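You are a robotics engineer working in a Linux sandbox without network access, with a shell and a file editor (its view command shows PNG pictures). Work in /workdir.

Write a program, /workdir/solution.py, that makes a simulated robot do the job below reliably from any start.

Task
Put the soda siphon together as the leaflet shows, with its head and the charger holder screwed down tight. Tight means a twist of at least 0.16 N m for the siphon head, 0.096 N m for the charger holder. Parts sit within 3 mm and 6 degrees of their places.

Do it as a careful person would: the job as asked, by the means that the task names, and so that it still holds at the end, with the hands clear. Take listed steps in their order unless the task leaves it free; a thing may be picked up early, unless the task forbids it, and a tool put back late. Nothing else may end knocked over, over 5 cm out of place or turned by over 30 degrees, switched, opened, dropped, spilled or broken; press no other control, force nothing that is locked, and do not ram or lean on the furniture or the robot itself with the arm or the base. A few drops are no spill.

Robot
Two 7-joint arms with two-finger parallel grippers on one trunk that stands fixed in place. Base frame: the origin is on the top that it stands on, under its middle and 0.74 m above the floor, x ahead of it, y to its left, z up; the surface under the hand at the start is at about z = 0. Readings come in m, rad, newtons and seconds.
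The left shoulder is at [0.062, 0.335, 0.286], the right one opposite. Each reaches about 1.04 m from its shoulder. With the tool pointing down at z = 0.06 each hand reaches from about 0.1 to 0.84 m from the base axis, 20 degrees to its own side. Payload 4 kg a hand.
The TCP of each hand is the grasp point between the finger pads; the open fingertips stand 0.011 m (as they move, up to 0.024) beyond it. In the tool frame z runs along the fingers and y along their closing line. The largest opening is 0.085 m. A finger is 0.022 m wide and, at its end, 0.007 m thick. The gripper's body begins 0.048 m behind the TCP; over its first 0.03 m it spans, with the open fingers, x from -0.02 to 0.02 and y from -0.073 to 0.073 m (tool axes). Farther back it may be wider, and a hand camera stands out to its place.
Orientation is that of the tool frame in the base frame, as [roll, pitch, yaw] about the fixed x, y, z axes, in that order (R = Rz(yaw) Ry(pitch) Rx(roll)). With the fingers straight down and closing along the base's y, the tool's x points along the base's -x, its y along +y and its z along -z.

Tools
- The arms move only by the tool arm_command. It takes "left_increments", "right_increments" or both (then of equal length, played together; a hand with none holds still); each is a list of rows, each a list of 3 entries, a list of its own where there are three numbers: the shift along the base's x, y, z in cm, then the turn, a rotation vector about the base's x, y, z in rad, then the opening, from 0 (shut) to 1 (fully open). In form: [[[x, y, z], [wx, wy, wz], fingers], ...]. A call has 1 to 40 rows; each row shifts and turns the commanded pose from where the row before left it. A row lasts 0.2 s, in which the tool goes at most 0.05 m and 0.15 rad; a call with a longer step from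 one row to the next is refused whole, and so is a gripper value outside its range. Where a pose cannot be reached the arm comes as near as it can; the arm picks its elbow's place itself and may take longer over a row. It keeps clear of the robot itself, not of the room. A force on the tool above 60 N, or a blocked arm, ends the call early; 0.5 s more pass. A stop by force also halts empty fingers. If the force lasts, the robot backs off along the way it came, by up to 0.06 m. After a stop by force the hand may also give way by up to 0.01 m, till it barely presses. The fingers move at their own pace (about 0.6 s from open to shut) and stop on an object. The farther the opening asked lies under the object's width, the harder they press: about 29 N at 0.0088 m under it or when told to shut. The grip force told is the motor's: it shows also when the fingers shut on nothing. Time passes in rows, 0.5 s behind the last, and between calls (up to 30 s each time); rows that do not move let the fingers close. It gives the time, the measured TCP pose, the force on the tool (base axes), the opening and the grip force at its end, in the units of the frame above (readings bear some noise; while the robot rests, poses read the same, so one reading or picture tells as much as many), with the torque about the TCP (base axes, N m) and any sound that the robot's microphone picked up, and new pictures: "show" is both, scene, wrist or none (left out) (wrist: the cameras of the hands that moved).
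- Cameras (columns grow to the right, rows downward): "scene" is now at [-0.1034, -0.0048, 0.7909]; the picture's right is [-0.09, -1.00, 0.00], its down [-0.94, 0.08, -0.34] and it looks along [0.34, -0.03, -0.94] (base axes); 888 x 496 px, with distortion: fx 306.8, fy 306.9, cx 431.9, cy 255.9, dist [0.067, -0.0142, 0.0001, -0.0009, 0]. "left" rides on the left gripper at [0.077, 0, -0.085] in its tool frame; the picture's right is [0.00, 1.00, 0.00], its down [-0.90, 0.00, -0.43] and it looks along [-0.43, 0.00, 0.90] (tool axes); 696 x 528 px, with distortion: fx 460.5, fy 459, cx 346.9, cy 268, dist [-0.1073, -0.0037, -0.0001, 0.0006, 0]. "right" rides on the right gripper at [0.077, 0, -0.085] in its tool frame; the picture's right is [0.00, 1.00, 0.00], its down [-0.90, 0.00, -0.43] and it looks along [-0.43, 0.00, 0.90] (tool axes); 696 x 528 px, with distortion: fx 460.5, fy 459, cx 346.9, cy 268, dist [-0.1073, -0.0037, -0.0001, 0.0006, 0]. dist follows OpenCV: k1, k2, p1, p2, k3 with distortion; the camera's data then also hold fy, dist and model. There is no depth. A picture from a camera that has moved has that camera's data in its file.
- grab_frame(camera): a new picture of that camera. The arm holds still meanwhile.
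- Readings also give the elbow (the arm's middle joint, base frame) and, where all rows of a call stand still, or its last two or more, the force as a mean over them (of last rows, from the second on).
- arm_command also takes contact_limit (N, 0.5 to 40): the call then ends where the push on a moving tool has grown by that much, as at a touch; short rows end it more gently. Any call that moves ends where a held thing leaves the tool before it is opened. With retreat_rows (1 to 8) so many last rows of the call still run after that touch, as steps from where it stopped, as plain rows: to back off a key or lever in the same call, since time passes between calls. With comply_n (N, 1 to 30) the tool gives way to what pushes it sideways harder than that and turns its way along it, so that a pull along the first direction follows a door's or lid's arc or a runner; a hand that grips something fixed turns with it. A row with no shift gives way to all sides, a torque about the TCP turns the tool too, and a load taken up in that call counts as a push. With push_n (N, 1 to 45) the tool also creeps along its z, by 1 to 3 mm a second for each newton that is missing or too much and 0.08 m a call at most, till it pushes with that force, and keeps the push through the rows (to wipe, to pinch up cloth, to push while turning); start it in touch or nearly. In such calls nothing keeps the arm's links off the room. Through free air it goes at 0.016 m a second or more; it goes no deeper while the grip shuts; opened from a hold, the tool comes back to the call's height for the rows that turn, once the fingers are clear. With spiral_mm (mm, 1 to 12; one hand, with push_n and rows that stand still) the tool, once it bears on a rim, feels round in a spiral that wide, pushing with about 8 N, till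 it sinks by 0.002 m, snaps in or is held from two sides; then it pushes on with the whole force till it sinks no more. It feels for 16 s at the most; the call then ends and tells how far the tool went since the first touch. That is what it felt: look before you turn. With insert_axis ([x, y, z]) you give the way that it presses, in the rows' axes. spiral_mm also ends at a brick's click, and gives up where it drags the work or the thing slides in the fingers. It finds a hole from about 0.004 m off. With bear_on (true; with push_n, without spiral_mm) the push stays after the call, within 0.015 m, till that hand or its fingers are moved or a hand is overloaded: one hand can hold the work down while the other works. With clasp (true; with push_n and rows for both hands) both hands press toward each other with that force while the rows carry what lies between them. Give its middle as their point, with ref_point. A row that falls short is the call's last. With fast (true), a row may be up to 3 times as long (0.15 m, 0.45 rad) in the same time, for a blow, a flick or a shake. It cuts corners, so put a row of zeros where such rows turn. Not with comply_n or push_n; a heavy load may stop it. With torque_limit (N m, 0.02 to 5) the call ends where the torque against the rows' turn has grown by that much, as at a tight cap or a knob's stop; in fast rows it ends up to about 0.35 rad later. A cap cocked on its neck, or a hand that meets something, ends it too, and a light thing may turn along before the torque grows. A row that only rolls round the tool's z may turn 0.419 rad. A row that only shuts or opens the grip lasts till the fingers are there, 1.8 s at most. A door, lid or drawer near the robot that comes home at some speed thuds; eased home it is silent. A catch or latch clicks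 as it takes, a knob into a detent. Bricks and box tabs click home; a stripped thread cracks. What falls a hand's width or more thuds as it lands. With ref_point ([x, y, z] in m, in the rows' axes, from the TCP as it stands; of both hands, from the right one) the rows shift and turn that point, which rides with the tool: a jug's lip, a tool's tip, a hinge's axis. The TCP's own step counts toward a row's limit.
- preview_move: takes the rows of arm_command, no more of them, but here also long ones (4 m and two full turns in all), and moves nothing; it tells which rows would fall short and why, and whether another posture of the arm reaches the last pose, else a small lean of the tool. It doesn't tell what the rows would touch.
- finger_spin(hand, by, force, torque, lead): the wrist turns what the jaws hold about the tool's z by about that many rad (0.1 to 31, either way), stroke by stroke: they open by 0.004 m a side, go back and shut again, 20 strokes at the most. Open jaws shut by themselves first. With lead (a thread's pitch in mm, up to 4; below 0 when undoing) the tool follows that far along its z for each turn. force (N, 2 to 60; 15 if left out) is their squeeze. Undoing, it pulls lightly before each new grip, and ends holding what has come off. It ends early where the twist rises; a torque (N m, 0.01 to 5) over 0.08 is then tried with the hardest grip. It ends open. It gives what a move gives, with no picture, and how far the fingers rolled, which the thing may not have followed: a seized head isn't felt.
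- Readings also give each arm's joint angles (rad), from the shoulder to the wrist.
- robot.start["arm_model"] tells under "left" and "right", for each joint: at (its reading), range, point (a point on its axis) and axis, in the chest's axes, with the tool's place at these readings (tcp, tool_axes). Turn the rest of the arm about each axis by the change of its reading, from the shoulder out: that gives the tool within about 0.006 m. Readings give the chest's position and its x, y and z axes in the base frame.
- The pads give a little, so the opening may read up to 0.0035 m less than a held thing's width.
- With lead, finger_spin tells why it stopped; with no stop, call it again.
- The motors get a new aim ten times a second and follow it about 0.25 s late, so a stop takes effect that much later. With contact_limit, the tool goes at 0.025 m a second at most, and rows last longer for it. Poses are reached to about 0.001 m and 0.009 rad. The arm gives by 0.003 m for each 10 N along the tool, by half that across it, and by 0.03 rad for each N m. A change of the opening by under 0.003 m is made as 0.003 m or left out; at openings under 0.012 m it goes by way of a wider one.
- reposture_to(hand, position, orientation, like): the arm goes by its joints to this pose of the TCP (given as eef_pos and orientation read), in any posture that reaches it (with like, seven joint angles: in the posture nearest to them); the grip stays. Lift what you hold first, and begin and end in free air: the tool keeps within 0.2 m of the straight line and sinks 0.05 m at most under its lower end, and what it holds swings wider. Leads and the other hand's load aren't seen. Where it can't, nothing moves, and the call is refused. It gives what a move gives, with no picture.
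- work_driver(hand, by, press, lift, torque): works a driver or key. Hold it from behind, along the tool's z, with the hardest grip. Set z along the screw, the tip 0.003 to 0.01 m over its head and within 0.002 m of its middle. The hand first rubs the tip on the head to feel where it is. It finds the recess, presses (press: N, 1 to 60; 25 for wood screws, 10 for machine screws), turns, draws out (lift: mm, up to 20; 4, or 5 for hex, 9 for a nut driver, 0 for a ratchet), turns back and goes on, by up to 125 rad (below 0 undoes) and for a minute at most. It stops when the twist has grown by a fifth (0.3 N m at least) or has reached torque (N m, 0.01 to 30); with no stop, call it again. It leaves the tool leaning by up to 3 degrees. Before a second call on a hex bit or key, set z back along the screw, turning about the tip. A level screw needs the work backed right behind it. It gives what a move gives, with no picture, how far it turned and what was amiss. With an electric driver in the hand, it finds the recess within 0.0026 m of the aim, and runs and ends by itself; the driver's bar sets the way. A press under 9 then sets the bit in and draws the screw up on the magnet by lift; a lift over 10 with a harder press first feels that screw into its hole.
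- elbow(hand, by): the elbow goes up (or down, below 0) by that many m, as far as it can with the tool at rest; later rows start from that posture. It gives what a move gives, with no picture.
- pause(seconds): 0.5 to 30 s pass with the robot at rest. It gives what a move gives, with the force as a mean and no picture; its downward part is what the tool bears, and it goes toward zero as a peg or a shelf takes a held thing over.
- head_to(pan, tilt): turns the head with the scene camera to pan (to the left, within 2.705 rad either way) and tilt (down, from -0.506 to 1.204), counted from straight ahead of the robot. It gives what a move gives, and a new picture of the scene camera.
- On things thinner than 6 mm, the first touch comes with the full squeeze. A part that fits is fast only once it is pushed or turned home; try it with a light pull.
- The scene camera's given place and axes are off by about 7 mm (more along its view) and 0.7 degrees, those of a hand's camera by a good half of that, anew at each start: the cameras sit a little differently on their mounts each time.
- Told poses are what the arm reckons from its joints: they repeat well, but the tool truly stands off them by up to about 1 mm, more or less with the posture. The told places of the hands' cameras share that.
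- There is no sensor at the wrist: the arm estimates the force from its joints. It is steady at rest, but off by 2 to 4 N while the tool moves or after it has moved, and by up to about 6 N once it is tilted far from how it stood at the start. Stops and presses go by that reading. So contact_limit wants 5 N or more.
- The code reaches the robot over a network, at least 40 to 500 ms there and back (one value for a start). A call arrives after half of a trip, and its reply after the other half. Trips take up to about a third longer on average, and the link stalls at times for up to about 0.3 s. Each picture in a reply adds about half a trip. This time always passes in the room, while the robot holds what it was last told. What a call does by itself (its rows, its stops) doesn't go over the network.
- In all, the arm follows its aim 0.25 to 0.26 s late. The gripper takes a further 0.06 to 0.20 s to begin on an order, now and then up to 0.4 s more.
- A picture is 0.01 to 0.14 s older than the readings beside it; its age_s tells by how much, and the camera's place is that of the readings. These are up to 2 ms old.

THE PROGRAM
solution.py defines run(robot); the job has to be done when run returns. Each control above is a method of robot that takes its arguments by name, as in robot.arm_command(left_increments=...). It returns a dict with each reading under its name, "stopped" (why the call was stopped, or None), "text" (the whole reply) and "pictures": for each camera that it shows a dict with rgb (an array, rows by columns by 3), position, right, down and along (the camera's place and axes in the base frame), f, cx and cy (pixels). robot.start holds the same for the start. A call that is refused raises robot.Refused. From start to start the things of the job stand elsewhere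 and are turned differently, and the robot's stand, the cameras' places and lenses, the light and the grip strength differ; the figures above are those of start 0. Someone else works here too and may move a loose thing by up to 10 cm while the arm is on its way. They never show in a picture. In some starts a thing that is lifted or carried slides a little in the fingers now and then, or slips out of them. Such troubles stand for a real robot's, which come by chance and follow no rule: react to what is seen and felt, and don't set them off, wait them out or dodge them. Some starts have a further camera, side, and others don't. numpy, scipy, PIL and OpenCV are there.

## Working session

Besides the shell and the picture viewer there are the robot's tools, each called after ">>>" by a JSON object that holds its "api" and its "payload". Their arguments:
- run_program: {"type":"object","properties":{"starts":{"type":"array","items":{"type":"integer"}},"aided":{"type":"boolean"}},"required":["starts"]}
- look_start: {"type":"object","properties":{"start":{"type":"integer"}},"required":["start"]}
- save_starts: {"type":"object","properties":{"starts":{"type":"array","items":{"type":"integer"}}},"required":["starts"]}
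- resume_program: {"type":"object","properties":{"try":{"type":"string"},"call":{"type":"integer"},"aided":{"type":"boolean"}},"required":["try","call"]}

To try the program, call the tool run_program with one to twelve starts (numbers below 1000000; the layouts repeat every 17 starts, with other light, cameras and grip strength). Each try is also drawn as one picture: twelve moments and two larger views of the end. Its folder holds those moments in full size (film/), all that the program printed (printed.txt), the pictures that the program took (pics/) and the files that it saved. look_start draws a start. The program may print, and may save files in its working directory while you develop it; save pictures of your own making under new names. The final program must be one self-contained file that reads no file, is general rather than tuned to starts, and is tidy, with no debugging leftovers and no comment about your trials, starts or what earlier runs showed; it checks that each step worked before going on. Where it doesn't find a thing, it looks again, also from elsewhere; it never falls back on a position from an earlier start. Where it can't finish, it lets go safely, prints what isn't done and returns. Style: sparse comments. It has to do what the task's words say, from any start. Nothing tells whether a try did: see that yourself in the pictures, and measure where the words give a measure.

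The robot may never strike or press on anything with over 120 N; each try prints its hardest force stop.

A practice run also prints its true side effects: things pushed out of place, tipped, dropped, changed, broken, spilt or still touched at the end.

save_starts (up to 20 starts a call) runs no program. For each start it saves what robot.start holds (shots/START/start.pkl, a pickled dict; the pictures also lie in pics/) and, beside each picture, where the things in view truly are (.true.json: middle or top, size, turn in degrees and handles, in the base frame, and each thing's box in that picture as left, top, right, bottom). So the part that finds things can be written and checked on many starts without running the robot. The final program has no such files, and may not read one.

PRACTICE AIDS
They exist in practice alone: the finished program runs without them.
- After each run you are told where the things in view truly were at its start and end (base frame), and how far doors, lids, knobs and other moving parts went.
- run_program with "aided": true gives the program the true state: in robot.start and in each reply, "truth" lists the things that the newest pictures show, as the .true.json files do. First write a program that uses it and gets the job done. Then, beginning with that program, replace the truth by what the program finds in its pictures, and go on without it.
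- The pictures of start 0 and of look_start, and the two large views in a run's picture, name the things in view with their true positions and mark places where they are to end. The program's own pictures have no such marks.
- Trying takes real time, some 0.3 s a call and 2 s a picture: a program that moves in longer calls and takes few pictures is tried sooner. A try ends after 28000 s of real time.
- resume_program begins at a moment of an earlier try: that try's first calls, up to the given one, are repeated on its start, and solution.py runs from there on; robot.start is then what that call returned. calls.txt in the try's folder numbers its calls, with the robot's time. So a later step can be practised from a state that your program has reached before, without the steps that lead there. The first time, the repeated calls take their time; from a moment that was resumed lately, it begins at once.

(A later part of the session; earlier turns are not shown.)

>>> {"api": "run_program", "payload": {"starts": [274,133,271,272,273,275,276,277,278,279,280,291]}}

```text
start 274: the program ran to its end; ended at 880 s after 451 calls; force stops 0; side effects: none; picture: runs/048_start274/film.png
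truly, at the start (base frame, m): siphon bottle middle [0.126, -0.187, 0.081], turned 178.0 degrees; neck collar middle [0.288, 0.066, 0.015], turned -130.0 degrees; level sleeve middle [0.303, 0.28, 0.034], turned 80.0 degrees; riser tube middle [0.337, 0.182, 0.091], turned -90.0 degrees; rubber seal middle [0.188, 0.141, 0.011], turned -150.0 degrees; soda charger middle [0.312, -0.388, 0.042], turned -143.0 degrees; siphon head middle [0.293, -0.297, 0.034], turned 23.0 degrees; charger holder middle [0.165, -0.087, 0.018], turned -108.0 degrees; green work board middle [0.357, -0.078, 0.035], turned -90.0 degrees; siphon leaflet middle [0.633, -0.433, 0.133], turned -92.0 degrees
truly, at the end (base frame, m): siphon bottle middle [0.343, -0.125, 0.09], turned 176.0 degrees; neck collar middle [0.343, -0.125, 0.145], turned -138.0 degrees; siphon head middle [0.34, -0.123, 0.194], turned 148.0 degrees; charger holder middle [0.343, -0.125, 0.248], turned 163.0 degrees
The siphon is put together, with head and charger holder tight.

start 133: the program ran to its end; ended at 926 s after 441 calls; force stops 0; side effects: none; picture: runs/048_start133/film.png
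truly, at the start (base frame, m): siphon bottle middle [0.16, -0.046, 0.085], turned -87.0 degrees; neck collar middle [0.259, -0.114, 0.015], turned 67.0 degrees; level sleeve middle [0.161, -0.126, 0.025], turned 152.0 degrees; riser tube middle [0.337, 0.132, 0.091], turned -90.0 degrees; rubber seal middle [0.217, 0.265, 0.014], turned -121.0 degrees; soda charger middle [0.325, -0.27, 0.042], turned -23.0 degrees; siphon head middle [0.167, -0.275, 0.025], turned -124.0 degrees; charger holder middle [0.312, -0.322, 0.027], turned -7.0 degrees; green work board middle [0.357, -0.128, 0.035], turned -90.0 degrees; siphon leaflet middle [0.634, -0.504, 0.133], turned -89.0 degrees
truly, at the end (base frame, m): siphon bottle middle [0.312, 0.013, 0.09], turned -95.0 degrees; neck collar middle [0.311, 0.013, 0.145], turned 105.0 degrees; rubber seal middle [0.312, 0.012, 0.184], turned -25.0 degrees; siphon head middle [0.312, 0.01, 0.194], turned -80.0 degrees; charger holder middle [0.312, 0.013, 0.248], turned -129.0 degrees
The siphon is put together, with head and charger holder tight.

start 271: the program ran to its end; ended at 1013 s after 501 calls; force stops 0; side effects: none; picture: runs/048_start271/film.png
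truly, at the start (base frame, m): siphon bottle middle [0.224, 0.182, 0.09], turned -21.0 degrees; neck collar middle [0.232, 0.386, 0.015], turned -159.0 degrees; level sleeve middle [0.105, 0.092, 0.025], turned 70.0 degrees; riser tube middle [0.287, 0.282, 0.091], turned -90.0 degrees; rubber seal middle [0.221, 0.304, 0.014], turned -22.0 degrees; soda charger middle [0.296, -0.28, 0.042], turned 144.0 degrees; siphon head middle [0.183, -0.176, 0.034], turned 10.0 degrees; charger holder middle [0.145, -0.047, 0.026], turned 96.0 degrees; green work board middle [0.307, 0.022, 0.035], turned -90.0 degrees
truly, at the end (base frame, m): siphon bottle middle [0.323, 0.024, 0.09], turned -25.0 degrees; neck collar middle [0.323, 0.025, 0.145], turned 26.0 degrees; siphon head middle [0.326, 0.022, 0.194], turned -27.0 degrees; charger holder middle [0.323, 0.024, 0.248], turned -22.0 degrees
The siphon is put together, with head and charger holder tight.

start 272: the program ran to its end; ended at 1065 s after 468 calls; force stops 0; side effects: none; picture: runs/048_start272/film.png
truly, at the start (base frame, m): siphon bottle middle [0.237, 0.035, 0.09], turned -127.0 degrees; neck collar middle [0.207, 0.147, 0.015], turned -90.0 degrees; level sleeve middle [0.111, 0.183, 0.017], turned -74.0 degrees; riser tube middle [0.287, 0.282, 0.091], turned -90.0 degrees; rubber seal middle [0.062, 0.227, 0.005], turned -118.0 degrees; soda charger middle [0.265, -0.262, 0.042], turned -79.0 degrees; siphon head middle [0.19, -0.164, 0.034], turned 95.0 degrees; charger holder middle [0.094, 0.003, 0.018], turned 118.0 degrees; green work board middle [0.307, 0.022, 0.035], turned -90.0 degrees
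truly, at the end (base frame, m): siphon bottle middle [0.237, 0.035, 0.09], turned -132.0 degrees; neck collar middle [0.237, 0.036, 0.145], turned -107.0 degrees; siphon head middle [0.234, 0.034, 0.194], turned -164.0 degrees; charger holder middle [0.237, 0.035, 0.248], turned -57.0 degrees
truly, parts that move: door lever turns from 0 (shut) to 40 (open) degrees: -0 at the start, -0 to -0 on the way, -0 at the end
The siphon is put together, with head and charger holder tight.

start 273: the program ran to its end; ended at 846 s after 400 calls; force stops 0; side effects: none; picture: runs/048_start273/film.png
truly, at the start (base frame, m): siphon bottle middle [0.235, 0.03, 0.09], turned -56.0 degrees; neck collar middle [0.134, 0.183, 0.012], turned -91.0 degrees; level sleeve middle [0.253, 0.236, 0.034], turned 102.0 degrees; riser tube middle [0.287, 0.182, 0.091], turned -90.0 degrees; rubber seal middle [0.142, 0.0, 0.012], turned -164.0 degrees; soda charger middle [0.287, -0.434, 0.042], turned 81.0 degrees; siphon head middle [0.18, -0.206, 0.034], turned -131.0 degrees; charger holder middle [0.236, -0.427, 0.027], turned -146.0 degrees; green work board middle [0.307, -0.078, 0.035], turned -90.0 degrees
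truly, at the end (base frame, m): siphon bottle middle [0.238, 0.034, 0.09], turned -60.0 degrees; neck collar middle [0.238, 0.035, 0.145], turned -104.0 degrees; siphon head middle [0.239, 0.031, 0.194], turned -68.0 degrees; charger holder middle [0.238, 0.034, 0.248], turned -51.0 degrees
The siphon is put together, with head and charger holder tight.

start 275: the program ran to its end; ended at 1095 s after 462 calls; force stops 0; side effects: none; picture: runs/048_start275/film.png
truly, at the start (base frame, m): siphon bottle middle [0.249, 0.017, 0.09], turned 14.0 degrees; neck collar middle [0.091, 0.141, 0.006], turned 98.0 degrees; level sleeve middle [0.163, 0.244, 0.034], turned 100.0 degrees; riser tube middle [0.287, 0.282, 0.091], turned -90.0 degrees; rubber seal middle [0.213, 0.16, 0.014], turned 79.0 degrees; soda charger middle [0.267, -0.315, 0.042], turned -34.0 degrees; siphon head middle [0.12, -0.011, 0.025], turned 117.0 degrees; charger holder middle [0.218, -0.14, 0.027], turned 94.0 degrees; green work board middle [0.307, 0.022, 0.035], turned -90.0 degrees
truly, at the end (base frame, m): siphon bottle middle [0.25, 0.019, 0.09], turned 10.0 degrees; neck collar middle [0.25, 0.018, 0.145], turned 79.0 degrees; siphon head middle [0.254, 0.02, 0.194], turned 15.0 degrees; charger holder middle [0.25, 0.019, 0.248], turned -63.0 degrees
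The siphon is put together, with head and charger holder tight.

start 276: the program ran to its end; ended at 868 s after 395 calls; force stops 0; side effects: none; picture: runs/048_start276/film.png
truly, at the start (base frame, m): siphon bottle middle [0.3, 0.028, 0.09], turned -146.0 degrees; neck collar middle [0.286, 0.155, 0.015], turned -88.0 degrees; level sleeve middle [0.073, 0.168, 0.025], turned 102.0 degrees; riser tube middle [0.337, 0.232, 0.091], turned -90.0 degrees; rubber seal middle [0.155, 0.095, 0.005], turned -130.0 degrees; soda charger middle [0.324, -0.148, 0.042], turned -65.0 degrees; siphon head middle [0.153, -0.083, 0.025], turned -108.0 degrees; charger holder middle [0.277, -0.289, 0.027], turned 113.0 degrees; green work board middle [0.357, -0.028, 0.035], turned -90.0 degrees; siphon leaflet middle [0.627, -0.418, 0.133], turned -90.0 degrees
truly, at the end (base frame, m): siphon bottle middle [0.301, 0.032, 0.09], turned -143.0 degrees; neck collar middle [0.3, 0.032, 0.145], turned -98.0 degrees; level sleeve middle [0.301, 0.032, 0.154], turned 69.0 degrees; rubber seal middle [0.302, 0.031, 0.184], turned -137.0 degrees; soda charger middle [0.301, 0.032, 0.238], turned -45.0 degrees; siphon head middle [0.304, 0.032, 0.194], turned -3.0 degrees; charger holder middle [0.301, 0.032, 0.248], turned -85.0 degrees
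The siphon is put together, with head and charger holder tight.

start 277: the program ran to its end; ended at 538 s after 307 calls; force stops 0; side effects: none; picture: runs/048_start277/film.png
truly, at the start (base frame, m): siphon bottle middle [0.211, -0.356, 0.09], turned 99.0 degrees; neck collar middle [0.227, -0.031, 0.015], turned 71.0 degrees; level sleeve middle [0.156, -0.198, 0.025], turned -160.0 degrees; riser tube middle [0.337, 0.132, 0.091], turned -90.0 degrees; rubber seal middle [0.236, 0.146, 0.014], turned 103.0 degrees; soda charger middle [0.432, -0.387, 0.042], turned -114.0 degrees; siphon head middle [0.306, -0.27, 0.034], turned -94.0 degrees; charger holder middle [0.265, -0.483, 0.027], turned -84.0 degrees; siphon leaflet middle [0.637, -0.51, 0.133], turned -90.0 degrees; green work board middle [0.357, -0.128, 0.035], turned -90.0 degrees
truly, at the end (base frame, m): siphon bottle middle [0.404, -0.03, 0.09], turned 129.0 degrees; neck collar middle [0.404, -0.03, 0.145], turned 110.0 degrees; level sleeve middle [0.404, -0.03, 0.154], turned -36.0 degrees; riser tube middle [0.404, -0.03, 0.107], turned -115.0 degrees; rubber seal middle [0.404, -0.03, 0.184], turned -21.0 degrees; soda charger middle [0.432, -0.387, 0.042], turned -114.0 degrees; siphon head middle [0.288, -0.28, 0.034], turned -84.0 degrees; charger holder middle [0.265, -0.483, 0.027], turned -84.0 degrees
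Stopped: no place to put the head down.
Not done: head, charger, holder.

start 278: the program ran to its end; ended at 908 s after 419 calls; force stops 0; side effects: none; picture: runs/048_start278/film.png
truly, at the start (base frame, m): siphon bottle middle [0.24, 0.043, 0.09], turned 167.0 degrees; neck collar middle [0.109, -0.156, 0.006], turned -129.0 degrees; level sleeve middle [0.214, -0.111, 0.034], turned 155.0 degrees; riser tube middle [0.287, 0.182, 0.091], turned -90.0 degrees; rubber seal middle [0.098, 0.027, 0.005], turned 22.0 degrees; soda charger middle [0.367, -0.366, 0.042], turned 93.0 degrees; siphon head middle [0.224, -0.228, 0.034], turned -134.0 degrees; charger holder middle [0.248, -0.454, 0.027], turned 56.0 degrees; siphon leaflet middle [0.582, -0.39, 0.133], turned -91.0 degrees; green work board middle [0.307, -0.078, 0.035], turned -90.0 degrees
truly, at the end (base frame, m): siphon bottle middle [0.24, 0.044, 0.09], turned 167.0 degrees; neck collar middle [0.24, 0.043, 0.145], turned -110.0 degrees; siphon head middle [0.241, 0.041, 0.194], turned -68.0 degrees; charger holder middle [0.24, 0.044, 0.248], turned -27.0 degrees
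The siphon is put together, with head and charger holder tight.

start 279: the program ran to its end; ended at 877 s after 437 calls; force stops 0; side effects: none; picture: runs/048_start279/film.png
truly, at the start (base frame, m): siphon bottle middle [0.174, 0.041, 0.087], turned -140.0 degrees; neck collar middle [0.261, 0.375, 0.015], turned -35.0 degrees; level sleeve middle [0.305, 0.211, 0.034], turned -8.0 degrees; riser tube middle [0.337, 0.282, 0.091], turned -90.0 degrees; rubber seal middle [0.218, 0.298, 0.014], turned -73.0 degrees; soda charger middle [0.398, -0.308, 0.042], turned -32.0 degrees; siphon head middle [0.224, -0.102, 0.034], turned 36.0 degrees; charger holder middle [0.223, -0.356, 0.027], turned -136.0 degrees; green work board middle [0.357, 0.022, 0.035], turned -90.0 degrees
truly, at the end (base frame, m): siphon bottle middle [0.312, 0.069, 0.09], turned -145.0 degrees; neck collar middle [0.312, 0.069, 0.145], turned 148.0 degrees; siphon head middle [0.309, 0.068, 0.194], turned -165.0 degrees; charger holder middle [0.312, 0.069, 0.248], turned 20.0 degrees
The siphon is put together, with head and charger holder tight.

start 280: the program ran to its end; ended at 901 s after 429 calls; force stops 0; side effects: none; picture: runs/048_start280/film.png
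truly, at the start (base frame, m): siphon bottle middle [0.203, 0.223, 0.09], turned 13.0 degrees; neck collar middle [0.109, 0.006, 0.006], turned -148.0 degrees; level sleeve middle [0.179, 0.106, 0.034], turned 59.0 degrees; riser tube middle [0.287, 0.232, 0.091], turned -90.0 degrees; rubber seal middle [0.166, 0.303, 0.014], turned 92.0 degrees; soda charger middle [0.374, -0.279, 0.042], turned -167.0 degrees; siphon head middle [0.099, -0.22, 0.025], turned -93.0 degrees; charger holder middle [0.216, -0.161, 0.027], turned 69.0 degrees; green work board middle [0.307, -0.028, 0.035], turned -90.0 degrees
truly, at the end (base frame, m): siphon bottle middle [0.324, 0.02, 0.09], turned 14.0 degrees; neck collar middle [0.324, 0.019, 0.145], turned -57.0 degrees; siphon head middle [0.321, 0.021, 0.194], turned 160.0 degrees; charger holder middle [0.324, 0.02, 0.248], turned -90.0 degrees
The siphon is put together, with head and charger holder tight.

start 291: the program ran to its end; ended at 1016 s after 498 calls; force stops 0; side effects: none; picture: runs/048_start291/film.png
truly, at the start (base frame, m): siphon bottle middle [0.126, -0.187, 0.081], turned 178.0 degrees; neck collar middle [0.288, 0.066, 0.015], turned -130.0 degrees; level sleeve middle [0.303, 0.28, 0.034], turned 80.0 degrees; riser tube middle [0.337, 0.182, 0.091], turned -90.0 degrees; rubber seal middle [0.188, 0.141, 0.011], turned -150.0 degrees; soda charger middle [0.312, -0.388, 0.042], turned -143.0 degrees; siphon head middle [0.293, -0.297, 0.034], turned 23.0 degrees; charger holder middle [0.165, -0.087, 0.018], turned -108.0 degrees; green work board middle [0.357, -0.078, 0.035], turned -90.0 degrees; siphon leaflet middle [0.633, -0.433, 0.133], turned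 -92.0 degrees
truly, at the end (base frame, m): siphon bottle middle [0.342, -0.124, 0.09], turned 178.0 degrees; neck collar middle [0.342, -0.124, 0.145], turned -135.0 degrees; siphon head middle [0.339, -0.123, 0.194], turned 152.0 degrees; charger holder middle [0.342, -0.124, 0.248], turned 177.0 degrees
The siphon is put together, with head and charger holder tight.
```

```bash
cd /workdir && ls src && wc -l src/*.py && cat runs/048_start277/printed.txt && awk '{printf "%s", substr($4,1,1)}' runs/048_start277/calls.txt; echo; ls runs/048_start277
```

```text
10_base.py
20_arm.py
30_shapes.py
40_motion.py
50_fit.py
60_find.py
70_grasp.py
80_work.py
90_job.py
    94 src/10_base.py
    83 src/20_arm.py
   271 src/30_shapes.py
   224 src/40_motion.py
   235 src/50_fit.py
   365 src/60_find.py
   112 src/70_grasp.py
   476 src/80_work.py
   389 src/90_job.py
  2249 total
Stopped: no place to put the head down.
Not done: head, charger, holder.
grragagaggrrgrrgrrgrragagaggrrgrrgrrgrrgagaaaagaarragrrgagaaaagaagaaaaaagrrgagaaaagarraarragrrgagaaaagarrrgarrggaggaggaaggaaggaaggrrrgagaaaagarrrgarggaggaggaaggaaggaaggrrgagaaaagarrgarraggaggaggaggaaggaaggaaggrrrgagaaaaaragrgagaaaaaragrgagaaaagarrgarggaggaggaaggaggaaggrrrgagaaaagaaarrrgrrrrgagaaaagaaarrrr
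calls.txt
film
film.png
pics
printed.txt
solution.py
```

```bash
cd /workdir && cat src/80_work.py
```

```text
# ---------------------------------------------------------------- looking and handling

Held = namedtuple('Held', 'kind grasp pose')


class Worker:
    """Looks at parts, picks them up and puts them down."""

    def __init__(self, robot):
        self.body = Body(robot)
        self.bench = None
        self.mount = {hand: MOUNT for hand in HANDS}
        self.gains = {}
        self.held = {}
        self.stood = {}
        self.failed = []

    def picture(self, camera):
        return self.body.robot.grab_frame(camera=camera)['pictures'][camera]

    def shot(self, camera):
        body, picture = self.body, self.picture(camera)
        eye, screen, tool = told_eye(picture), Shape(), None
        if camera in HANDS:
            tool = eye @ MOUNT.inv()
            eye = tool @ self.mount[camera]
        for hand in HANDS:
            screen += body.screen(hand) + finger_screen(body.opening(hand)).at(tool if hand == camera else body.pose(hand))
        shot = Shot(picture, eye, screen, tool)
        shot.gains = self.gains.get(camera, shot.gains)
        return shot

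    def park(self, hand):
        """Parks an arm; if its way is barred, the other one goes first."""
        body, room = self.body, self.bench.room()
        try:
            body.travel(hand, body.parked(hand), room)
        except Blocked:
            for arm in (OTHER[hand], hand):
                body.travel(arm, body.parked(arm), room)

    def move(self, hand, goal, **options):
        stopped = self.body.line(hand, goal, **options)
        if stopped:
            raise Setback(f'the {hand} hand stopped: {stopped}')

    def penalty(self, hand, tool):
        return sum(1.5 for other, pose in self.failed
                   if hand == other and np.linalg.norm(rotvec(tool.R @ pose.R.T)) < 0.5 and np.linalg.norm(tool.p - pose.p) < 0.06)

    def go(self, plan, alone=True):
        """Travels to where a plan begins. A pose that can't be reached is avoided from then on."""
        try:
            if alone:
                self.park(OTHER[plan.hand])
            self.body.travel(plan.hand, plan.posture, self.bench.room())
        except Setback:
            self.failed.append((plan.hand, plan.way[0]))
            raise

    def free_hands(self):
        return [hand for hand in HANDS if hand not in self.held]

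    def hand_with(self, kind):
        return next((hand for hand, held in self.held.items() if held.kind is kind), None)

    def viewpoints(self, point, distance, slants, hands, room, blind, dislike):
        """Plans that bring a hand's camera to look at a point."""
        plans = []
        for slant in slants:
            for bearing in np.arange(12) * np.pi / 6 if slant else [0]:
                back = np.cos(slant) * UP + np.sin(slant) * heading(bearing)
                if blind.hides(point + distance * back, (point + 0.15 * distance * back)[None])[0]:
                    continue
                eyes = [Pose(point + distance * back, frame_about(-back, heading(bearing + roll)) @ turn([-0.1, 0, 0]))
                        for roll in np.arange(8) * np.pi / 4]
                tools = [eye @ MOUNT.inv() for eye in eyes]
                for tool, gap in zip(tools, clearance(room, tools, hand_balls(SPAN)).min(axis=1)):
                    cost = 2 * abs(slant - slants[0]) + 1.5 * (1 + tool.axis[2]) + dislike(back)
                    plans += [Plan(cost + self.penalty(hand, tool), hand, [tool]) for hand in hands if gap > 0.03]
        return plans

    def view(self, point, hands, slants=(0, 0.3, 0.6), distance=0.4, dislike=lambda back: 0):
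        """Brings one of the hands to look at a point, and returns that hand."""
        room = self.bench.room()
        plan = self.body.choose(self.viewpoints(point, distance, slants, hands, room, self.bench.fixtures(), dislike), room)
        if plan is None:
            raise Setback('no place to look from')
        self.go(plan)
        self.open_wide(plan.hand)
        return plan.hand

    def open_wide(self, hand):
        if self.body.asked[hand] < SPAN:
            self.body.grip(hand, SPAN)

    def calibrate(self, hand):
        pictures, openings = [], []
        for opening in (0.0, 0.04, SPAN):
            openings.append(self.body.grip(hand, opening))
            pictures.append(self.picture(hand))
        mount, support = calibrate(pictures, openings)
        if support > 0.55:
            self.mount[hand] = mount
        return support > 0.55

    def survey(self):
        """Finds the board, calibrates the hands' cameras over it, and looks the table over."""
        for pan in (None, 0.0, 0.4, -0.4):
            if pan is not None:
                self.body.call('head_to', pan=pan, tilt=1.2)
            shot = self.shot('scene')
            board = find_board(shot)
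            if board:
                break
        else:
            raise Setback('the work board is not in sight')
        self.bench = bench = Bench(board, self.body.frame)
        bench.fit_board([shot], (8, 5, 3, 2))
        shots = {hand: [] for hand in HANDS}
        for hand, side in (('left', 1), ('right', -1)):
            for x, y in ((0.0, 0.1), (-0.02, 0.33), (-0.18, 0.3), (-0.18, 0.08)):
                self.view(bench.board.map([x, side * y, 0]), [hand])
                if self.mount[hand] is not MOUNT or self.calibrate(hand):
                    shots[hand].append(self.shot(hand))
            if not shots[hand]:
                raise Setback(f'the {hand} camera does not show the fingers')
        bench.fit_board(shots['left'] + shots['right'], (20, 12, 8, 5, 3, 2, 1.2))
        for hand in HANDS:
            self.gains[hand] = bench.white_balance(shots[hand])
            for shot in shots[hand]:
                shot.gains = self.gains[hand]
        bench.spot(KINDS, shots['left'] + shots['right'])

    def missing(self):
        known = (*self.bench.loose, *self.bench.mounted, *(held.kind for held in self.held.values()))
        return [kind for kind in KINDS if kind not in known]

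    def look_at_leaflet(self):
        with suppress(Setback):
            hand = self.view(self.bench.board.map([0.17, -0.125, 0.12]), self.free_hands(), (0.7, 0.5), dislike=lambda back: 8 * back[0])
            self.bench.find_leaflet(self.shot(hand))

    def find(self, kind):
        """Looks for a missing part from more and more places, beginning where it was last."""
        bench, last = self.bench, self.bench.lost.get(kind)
        places = [bench.board.map([x, y, 0]) for y in np.arange(-0.5, 0.51, 0.2) for x in (0.32, 0.15, -0.05, -0.25)]
        if last is not None:
            places = [last * [1, 1, 0]] + sorted(places, key=lambda place: np.linalg.norm(place - last))
        for slants, seen, faint in (((0, 0.3, 0.6), 0.7, False), ((0.6, 0.3), 0.45, False), ((0.3, 0, 0.6), 0.7, True)):
            for i, place in enumerate(places):
                if kind not in self.missing():
                    return
                if i == 1 and bench.leaflet is CORNER:
                    self.look_at_leaflet()
                with suppress(Setback):
                    shot = self.shot(self.view(place, self.free_hands(), slants))
                    bench.review(shot)
                    bench.spot(self.missing(), [shot], seen, faint)
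        if kind in self.missing():
            passed_over, bench.mirages[kind] = len(bench.mirages[kind]) > 1, []
            raise (Setback if passed_over else Lost)(f'the {kind.name} is not to be found')

    def doubt(self, kind):
        """Has a loose part searched for afresh."""
        if kind in self.bench.loose:
            self.bench.lose(kind)

    def forget(self, kind, shot):
        self.bench.lose(kind, [shot])
        raise Setback(f'the {kind.name} is not where it was')

    def look_at(self, kind, hand, earlier):
        """A new look at a part on the table or on the bottle."""
        bench, shot = self.bench, self.shot(hand)
        if kind in bench.mounted or kind is BOTTLE and bench.mounted:
            if not bench.locate([shot]):
                self.forget(BOTTLE, shot)
        elif bench.track(kind, shot, earlier) is None:
            self.forget(kind, shot)
        earlier.append(shot)

    def grasp_plans(self, kind, options, hands):
        pose = self.bench.pose(kind)
        return [Plan(cost + self.penalty(hand, grasp.way(pose)[0]), hand, grasp.way(pose), grasp)
                for cost, grasp in ranked_grasps(self.bench, kind, options, pose) for hand in hands]

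    def reach(self, kind, plan, alone=True):
        """Brings an open hand to a part, looking at it on the way."""
        bench, hand, grasp, shots = self.bench, plan.hand, plan.grasp, []
        pose = plan.way[-1] @ grasp.tool.inv()
        self.go(plan, alone)
        try:
            for near_by in (False, True):
                self.look_at(kind, hand, shots)
                now = bench.pose(kind)
                if np.linalg.norm(now.map(kind.body.middle) - pose.map(kind.body.middle)) > 0.012 or angle_between(now.axis, pose.axis) > 0.35:
                    raise Setback(f'the {kind.name} has moved')
                if not ranked_grasps(bench, kind, [grasp], now.spun_like(pose), now):
                    raise Setback(f'no room at the {kind.name}')
                _, outside, on = grasp.way(now.spun_like(pose))
                self.move(hand, on.along(-0.025) if near_by else outside, opening=grasp.opening, step=0.025)
            self.move(hand, on, step=0.004, contact_limit=8)
        except Setback:
            self.failed.append((hand, plan.way[0]))
            self.back_out(plan)
            raise

    def back_out(self, plan):
        body, hand = self.body, plan.hand
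        if body.asked[hand] < plan.grasp.opening:
            body.grip(hand, plan.grasp.opening)
        depth = (body.aim[hand].p - plan.way[1].p) @ plan.way[1].axis
        if depth > 0.005:
            body.line(hand, body.aim[hand].along(-depth), step=0.015)

    def squeeze(self, plan):
        grasp = plan.grasp
        width = self.body.grip(plan.hand, grasp.width - (0.005 if grasp.kind is SEAL else 0.009))
        if not self.gripping(plan.hand) or abs(width - grasp.width + 0.0015) > 0.004:
            self.failed.append((plan.hand, plan.way[0]))
            self.back_out(plan)
            raise Setback(f'the fingers missed the {grasp.kind.name}')

    def gripping(self, hand):
        return self.body.reading[hand + '_finger_force'] > 1 and self.body.opening(hand) > self.body.asked[hand] + 0.0005

    def plan_pick(self, kind):
        """The best plan to take a part: by a proper grasp or, failing that, by one that can at least shift it."""
        bench, pose = self.bench, self.bench.pose(kind)

        def best(options):
            return self.body.choose(self.grasp_plans(kind, options, self.free_hands()), bench.room())
        options = body_grasps((45, 60, 75, 90), (0.07, 0.105)) if kind is BOTTLE else []
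        if kind is not BOTTLE or set(bench.mounted) <= {COLLAR}:
            options += grasps(kind, pose)
        if kind is TUBE and pose.axis[2] < 0.8:
            options += makeshift_grasps(kind, pose)
        plan = best(options)
        if plan is None and bench.leaflet is CORNER and CORNER.at(bench.board).distance(pose.map(kind.hull)).min() < 0.14:
            self.look_at_leaflet()
            plan = best(options)
        if plan is None and kind is not BOTTLE and kind in bench.loose:
            plan = best(makeshift_grasps(kind, pose))
        return plan

    def make_room(self, kind):
        """Moves the nearest neighbour that can be taken away from a part."""
        bench = self.bench
        hull, others = bench.pose(kind).map(kind.hull), bench.loose.keys() - {kind, TUBE, CHARGER}
        gaps = {other: bench.shape(other).at(bench.pose(other)).distance(hull).min() for other in others}
        for other in sorted(gaps, key=gaps.get):
            if kind in bench.loose and gaps[other] < 0.06 and (plan := self.plan_pick(other)):
                return self.put_down(self.take(other, plan))

    def pick(self, kind):
        plan = self.plan_pick(kind)
        if plan is None:
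            self.make_room(kind)
            self.doubt(kind)
            raise Setback(f'the {kind.name} is out of reach')
        return self.take(kind, plan)

    def take(self, kind, plan):
        """Grips a part, where it lies or in the other hand, and lifts it just clear. Returns the hand."""
        bench, body, giver = self.bench, self.body, self.hand_with(kind)
        self.reach(kind, plan, alone=not giver)
        hand, on = plan.hand, body.aim[plan.hand]
        try:
            self.squeeze(plan)
        except Setback:
            self.doubt(kind)
            raise
        pose = bench.remove(kind)
        if kind not in (BOTTLE, HEAD):
            pose = (on @ plan.grasp.tool.inv()).rolled(plan.grasp.side)
        if STANDS.at(bench.board).distance(pose.map(kind.hull)).min() < -0.003:
            self.stood[kind] = pose
        self.hold(hand, Held(kind, plan.grasp, on.inv() @ pose))
        if giver:
            self.let_go(giver)
        lift, around = 0.015 * UP, STANDS.at(bench.board) + bench.things()
        if pose.axis[2] > 0.9 and around.distance(pose.map(kind.hull)).min() < 0.001:
            free = (rise for rise in np.arange(0.02, 0.2, 0.01) if around.distance(pose.along(rise).map(kind.hull)).min() > 0.008)
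            lift = next(free, 0.02) * pose.axis
        self.move(hand, on.shifted(lift), step=0.012)
        self.check_hold(hand, self.holding_shot(hand))
        return hand

    def plan_offer(self, giver):
        """Plans where to hold a part upright so that the other hand gets at it from above."""
        body, room, (kind, _, held) = self.body, self.bench.room(), self.held[giver]
        balls, plans = body.balls(giver), []
        for x, y, z, spin in product((0.28, 0.36, 0.44), (-0.15, 0, 0.15), (0.06, 0.13), np.arange(12) * np.pi / 6):
            tool = Pose([x, y, z], turn(spin * UP)) @ held.inv()
            way = [tool, tool.along(-0.05)]
            if clearance(room, way, balls).min() > 0.03:
                plans.append(Plan(5 * z + self.penalty(giver, tool), giver, way))
        while offer := body.choose(plans, room):
            ways = (grasp.way(offer.way[0] @ held) for grasp in top_grasps(kind))
            if any(body.follow(OTHER[giver], way, room, other=offer.posture, margin=0.022)[0] is not None for way in ways):
                return offer
            plans = [plan for plan in plans if plan.way is not offer.way]
        raise Setback(f'no place to hand the {kind.name} over')

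    def hand_over(self, giver):
        """Has the other hand take a part over. Returns that hand."""
        bench, body, kind, offer = self.bench, self.body, self.held[giver].kind, self.plan_offer(giver)
        self.failed.append((giver, offer.way[0]))
        self.swing_load(offer)
        self.check_hold(giver, self.holding_shot(giver))
        bench.loose[kind] = body.pose(giver) @ self.held[giver].pose
        try:
            plan = body.choose(self.grasp_plans(kind, top_grasps(kind), [OTHER[giver]]), bench.room(), alone=False)
            if plan is None:
                raise Setback(f'the other hand does not get at the {kind.name}')
            return self.take(kind, plan)
        finally:
            bench.loose.pop(kind, None)

    def hold(self, hand, held):
        self.held[hand] = held
        self.body.load[hand] = held.pose.map(held.kind.hull[::max(1, len(held.kind.hull) // 80)])

    def let_go(self, hand):
        """Opens the fingers and draws the hand back. Returns where the part was."""
        body, held = self.body, self.held.pop(hand)
        pose = body.pose(hand) @ held.pose
        body.load[hand] = np.empty((0, 3))
        body.grip(hand, held.grasp.width + min(held.grasp.spare, 0.014))
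        body.line(hand, body.aim[hand].along(-0.05), step=0.015)
        return pose

    def check_hold(self, hand, *shots):
        """Measures how the part sits in the fingers, from that hand's picture and any from the side. Returns whether it shows."""
        (kind, grasp, before), tool = self.held[hand], shots[0].tool
        shots, others = [shot.within(tool) for shot in shots], self.bench.things().at(tool.inv())
        shape, middle, grip = self.bench.shape(kind), kind.body.middle, before.unmap(np.zeros(3))[2] * UP
        if kind is SEAL:
            shape = Shape(Squashed(kind.body, min(1, (self.body.opening(hand) + 0.001) / grasp.width)))

        def prior(pose):
            return np.r_[(pose.map(grip) - before.map(grip) * [1, 0, 1]) / [0.002, 0.0003, 0.002],
                         (pose.axis[1] - round(before.axis[1])) / 0.02, rotvec(pose.R @ before.R.T) / 0.1]
        start = before.shifted(-before.map(grip)[1] * NORTH)
        best = fit(shape, start, middle, shots, prior, others, play=1e-5)
        slides, step = lattice(EAST, UP, 0.015, 0.0007), min(0.04, 0.002 / kind.height)
        for poor, swivel, lead in ((0.66, 0.8, 0.05), (0.42, 2.2, 0.15)):
            if best.support < poor:
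                tries = [slide_search(shots, shape, start.turned(turn(a * NORTH), start.map(grip)), middle, slides, others)
                         for a in np.arange(-swivel, swivel + 0.01, step)]
                bar = max(best.support + lead, 0.4)
                for _, pose in sorted(tries, key=lambda entry: -entry[0])[:4]:
                    found = fit(shape, pose, middle, shots, prior, others, play=1e-5)
                    if found.support * min(1, found.seen / max(best.seen, 0.1)) > bar:
                        best, bar = found, found.support + 0.05
        if best.support > 0.35:
            self.hold(hand, Held(kind, grasp, best.pose))
        return best.support > 0.27

    def recheck_hold(self, hand, *shots):
        """The same in the course of a move, which is given up if the part has turned too far for it."""
        kind, _, before = self.held[hand]
        shows = self.check_hold(hand, *shots)
        if angle_between(before.axis, self.held[hand].pose.axis) > 0.35:
            raise Setback(f'the {kind.name} has turned in the fingers')
        return shows

    def holding_shot(self, hand):
        shot = self.shot(hand)
        if not self.gripping(hand):
            raise Setback(f'the {self.held[hand].kind.name} has left the fingers')
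        return shot

    def resting_places(self, hand, dislike):
        """The tool's poses that set a held part down on a free place on the board, with their costs, the best first."""
        body, (kind, grasp, held), obstacles = self.body, self.held[hand], self.bench.obstacles()
        start, balls = body.aim[hand], body.balls(hand)
        spots = self.bench.board.map(lattice(0.11 * EAST, 0.33 * NORTH, 1, 0.14) + BOARD_TOP * UP)
        crowding = np.maximum(0.13 - obstacles.distance(spots + 0.02 * UP) + kind.body.bound / 2, 0)
        stances = [(0.0, np.eye(3))] if kind not in (TUBE, CHARGER) else []
        if kind is HEAD:
            stances += [(1.0, R) for R in kind.lying]
        elif kind is not BOTTLE and not kind.ring:
            stances += [(1.0, kind.lying[0] @ turn(roll * UP)) for roll in (np.pi / 2, -np.pi / 2)]
        places = []
        for (extra, R), yaw in product(stances, np.arange(12) * np.pi / 6):
            part = Pose([0, 0, -(kind.hull @ R.T)[:, 2].min()], turn(yaw * UP) @ R)
            tool = part.shifted(-part.map(kind.body.middle) * [1, 1, 0]) @ held.inv()
            short = max(0.0003 - clearance(Shape(TABLE), [tool], hand_balls(grasp.width)).min(), 0)
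            if tool.axis[2] < 0.1 and short < 0.004:
                costs = 25 * crowding + dislike(spots + 0.2 * part.axis) + 2 * np.linalg.norm(spots + tool.p - start.p, axis=1)
                costs += extra + 0.4 * np.linalg.norm(rotvec(tool.R @ start.R.T)) + 600 * short
                ends = [(costs[i], tool.shifted(spots[i] + short * UP)) for i in np.argsort(costs)[:25]]
                places += [(cost + self.penalty(hand, end), end) for cost, end in ends
                           if clearance(obstacles, [end], balls).min() > 0.012 and len(body.arm[hand].postures(end))]
        return sorted(places, key=lambda place: place[0])

    def handy(self, kind, pose):
        """Whether a part at this pose could be taken in a grasp that it can be fitted by."""
        options = [grasp for grasp in grasps(kind, pose, (12, 45, 60)) if grasp.placeable]
        plans = [Plan(cost, hand, grasp.way(pose)) for cost, grasp in ranked_grasps(self.bench, kind, options, pose)[:3] for hand in HANDS]
        return self.body.choose(plans, self.bench.room()) is not None

    def handiest(self, hand, places):
        """The first few of the places, with a higher cost for those where the part couldn't be taken up well again."""
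        (kind, _, held), rated, good = self.held[hand], [], 0
        for cost, end in places[:150]:
            handy = self.handy(kind, end @ held)
            rated.append((cost + 10 * (not handy), end))
            if (good := good + handy) == 20:
                break
        return rated

    def carry(self, hand, places):
        """Takes the held part to over one of the places, low and in straight lines if it can. Returns the tool's pose there."""
        bench, body, start = self.bench, self.body, self.body.aim[hand]
        room, obstacles, balls = bench.room(), bench.obstacles(), body.balls(hand)
        ways = [(cost + 10 * lift, lift, end) for cost, end in places for lift in (0.015, 0.06, 0.12, 0.2)]
        swung = [Plan(cost + 4, hand, [end.shifted(lift * UP), end, end.along(-0.05)]) for cost, lift, end in ways
                 if lift > 0.1 and clearance(obstacles, [end.shifted(lift * UP)], balls).min() > 0.012]
        plan = body.choose(swung, room) if self.held[hand].kind is not BOTTLE else None
        for _, lift, end in sorted((way for way in ways if plan is None or way[0] < plan.cost), key=lambda way: way[0]):
            high, over = start.shifted((lift - 0.015) * UP), end.shifted(lift * UP)
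            across = [high.toward(over, share) for share in np.linspace(0, 1, 13)]
            gaps = clearance(obstacles, across, balls).min(axis=1)
            if (gaps[2:] > 0.012).all() and gaps[1] > min(gaps[0], 0.012) - 0.001 and clearance(bench.floor(), across[1:], balls).min() > 0.003:
                if body.follow(hand, [*across, end, end.along(-0.05)], room, start=body.joints(hand))[0] is not None:
                    self.move(hand, high, step=0.015)
                    self.move(hand, over, step=0.015)
                    return end
        if plan is None:
            raise Setback(f'no place to put the {self.held[hand].kind.name} down')
        self.swing_load(plan)
        return plan.way[1]

    def swing_load(self, plan):
        aim, obstacles, balls = self.body.aim[plan.hand], self.bench.obstacles(), self.body.balls(plan.hand)

        def leeway(end):
            return min(clearance(obstacles, [aim.toward(end, share) for share in (0.3, 0.6, 1)], balls).min(), 0.005)
        if (aim @ self.held[plan.hand].pose).p[2] < 0.08:
            lifts = aim.along(-0.04).shifted(0.06 * UP), aim.shifted(0.09 * UP), aim.along(-0.08)
            self.move(plan.hand, max(lifts, key=leeway), step=0.02)
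        self.go(plan)

    def carry_to_stand(self, hand):
        """Takes the held part to over the stand that it came from. Returns the tool's pose for it in there."""
        kind, _, held = self.held[hand]
        ends = [self.stood[kind] @ Pose(np.zeros(3), turn(spin * UP)) @ held.inv() for spin in np.arange(8) * np.pi / 4]
        plan = self.body.choose([Plan(0, hand, [end.shifted(0.085 * UP), end]) for end in ends], self.bench.room())
        if plan is None:
            raise Setback(f'no way to the stand of the {kind.name}')
        self.swing_load(plan)
        return plan.way[1]

    def put_down(self, hand, dislike=lambda wrists: 12 * np.abs(wrists[:, 0] - 0.37)):
        """Puts the held part where it is handy: `dislike` rates where the wrist would be that takes it again."""
        body, (kind, _, held) = self.body, self.held[hand]
        if kind in self.stood and -held.axis[2] > 0.85:
            part = self.carry_to_stand(hand) @ held
        else:
            places = self.resting_places(hand, dislike)
            part = self.carry(hand, places if kind in (BOTTLE, TUBE) else self.handiest(hand, places)) @ held
        self.recheck_hold(hand, self.holding_shot(hand))
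        end = part @ self.held[hand].pose.inv()
        self.move(hand, end.shifted((body.aim[hand].p - end.p) * UP))
        self.move(hand, end.shifted(0.008 * UP), step=0.005, contact_limit=8)
        body.line(hand, end.shifted(-0.001 * UP), step=0.0015, contact_limit=6)
        self.let_go(hand)
        self.bench.loose[kind] = part
        self.failed.append((hand, end))
        body.line(hand, body.aim[hand].shifted(0.06 * UP))
        self.look_at(kind, hand, [])
```

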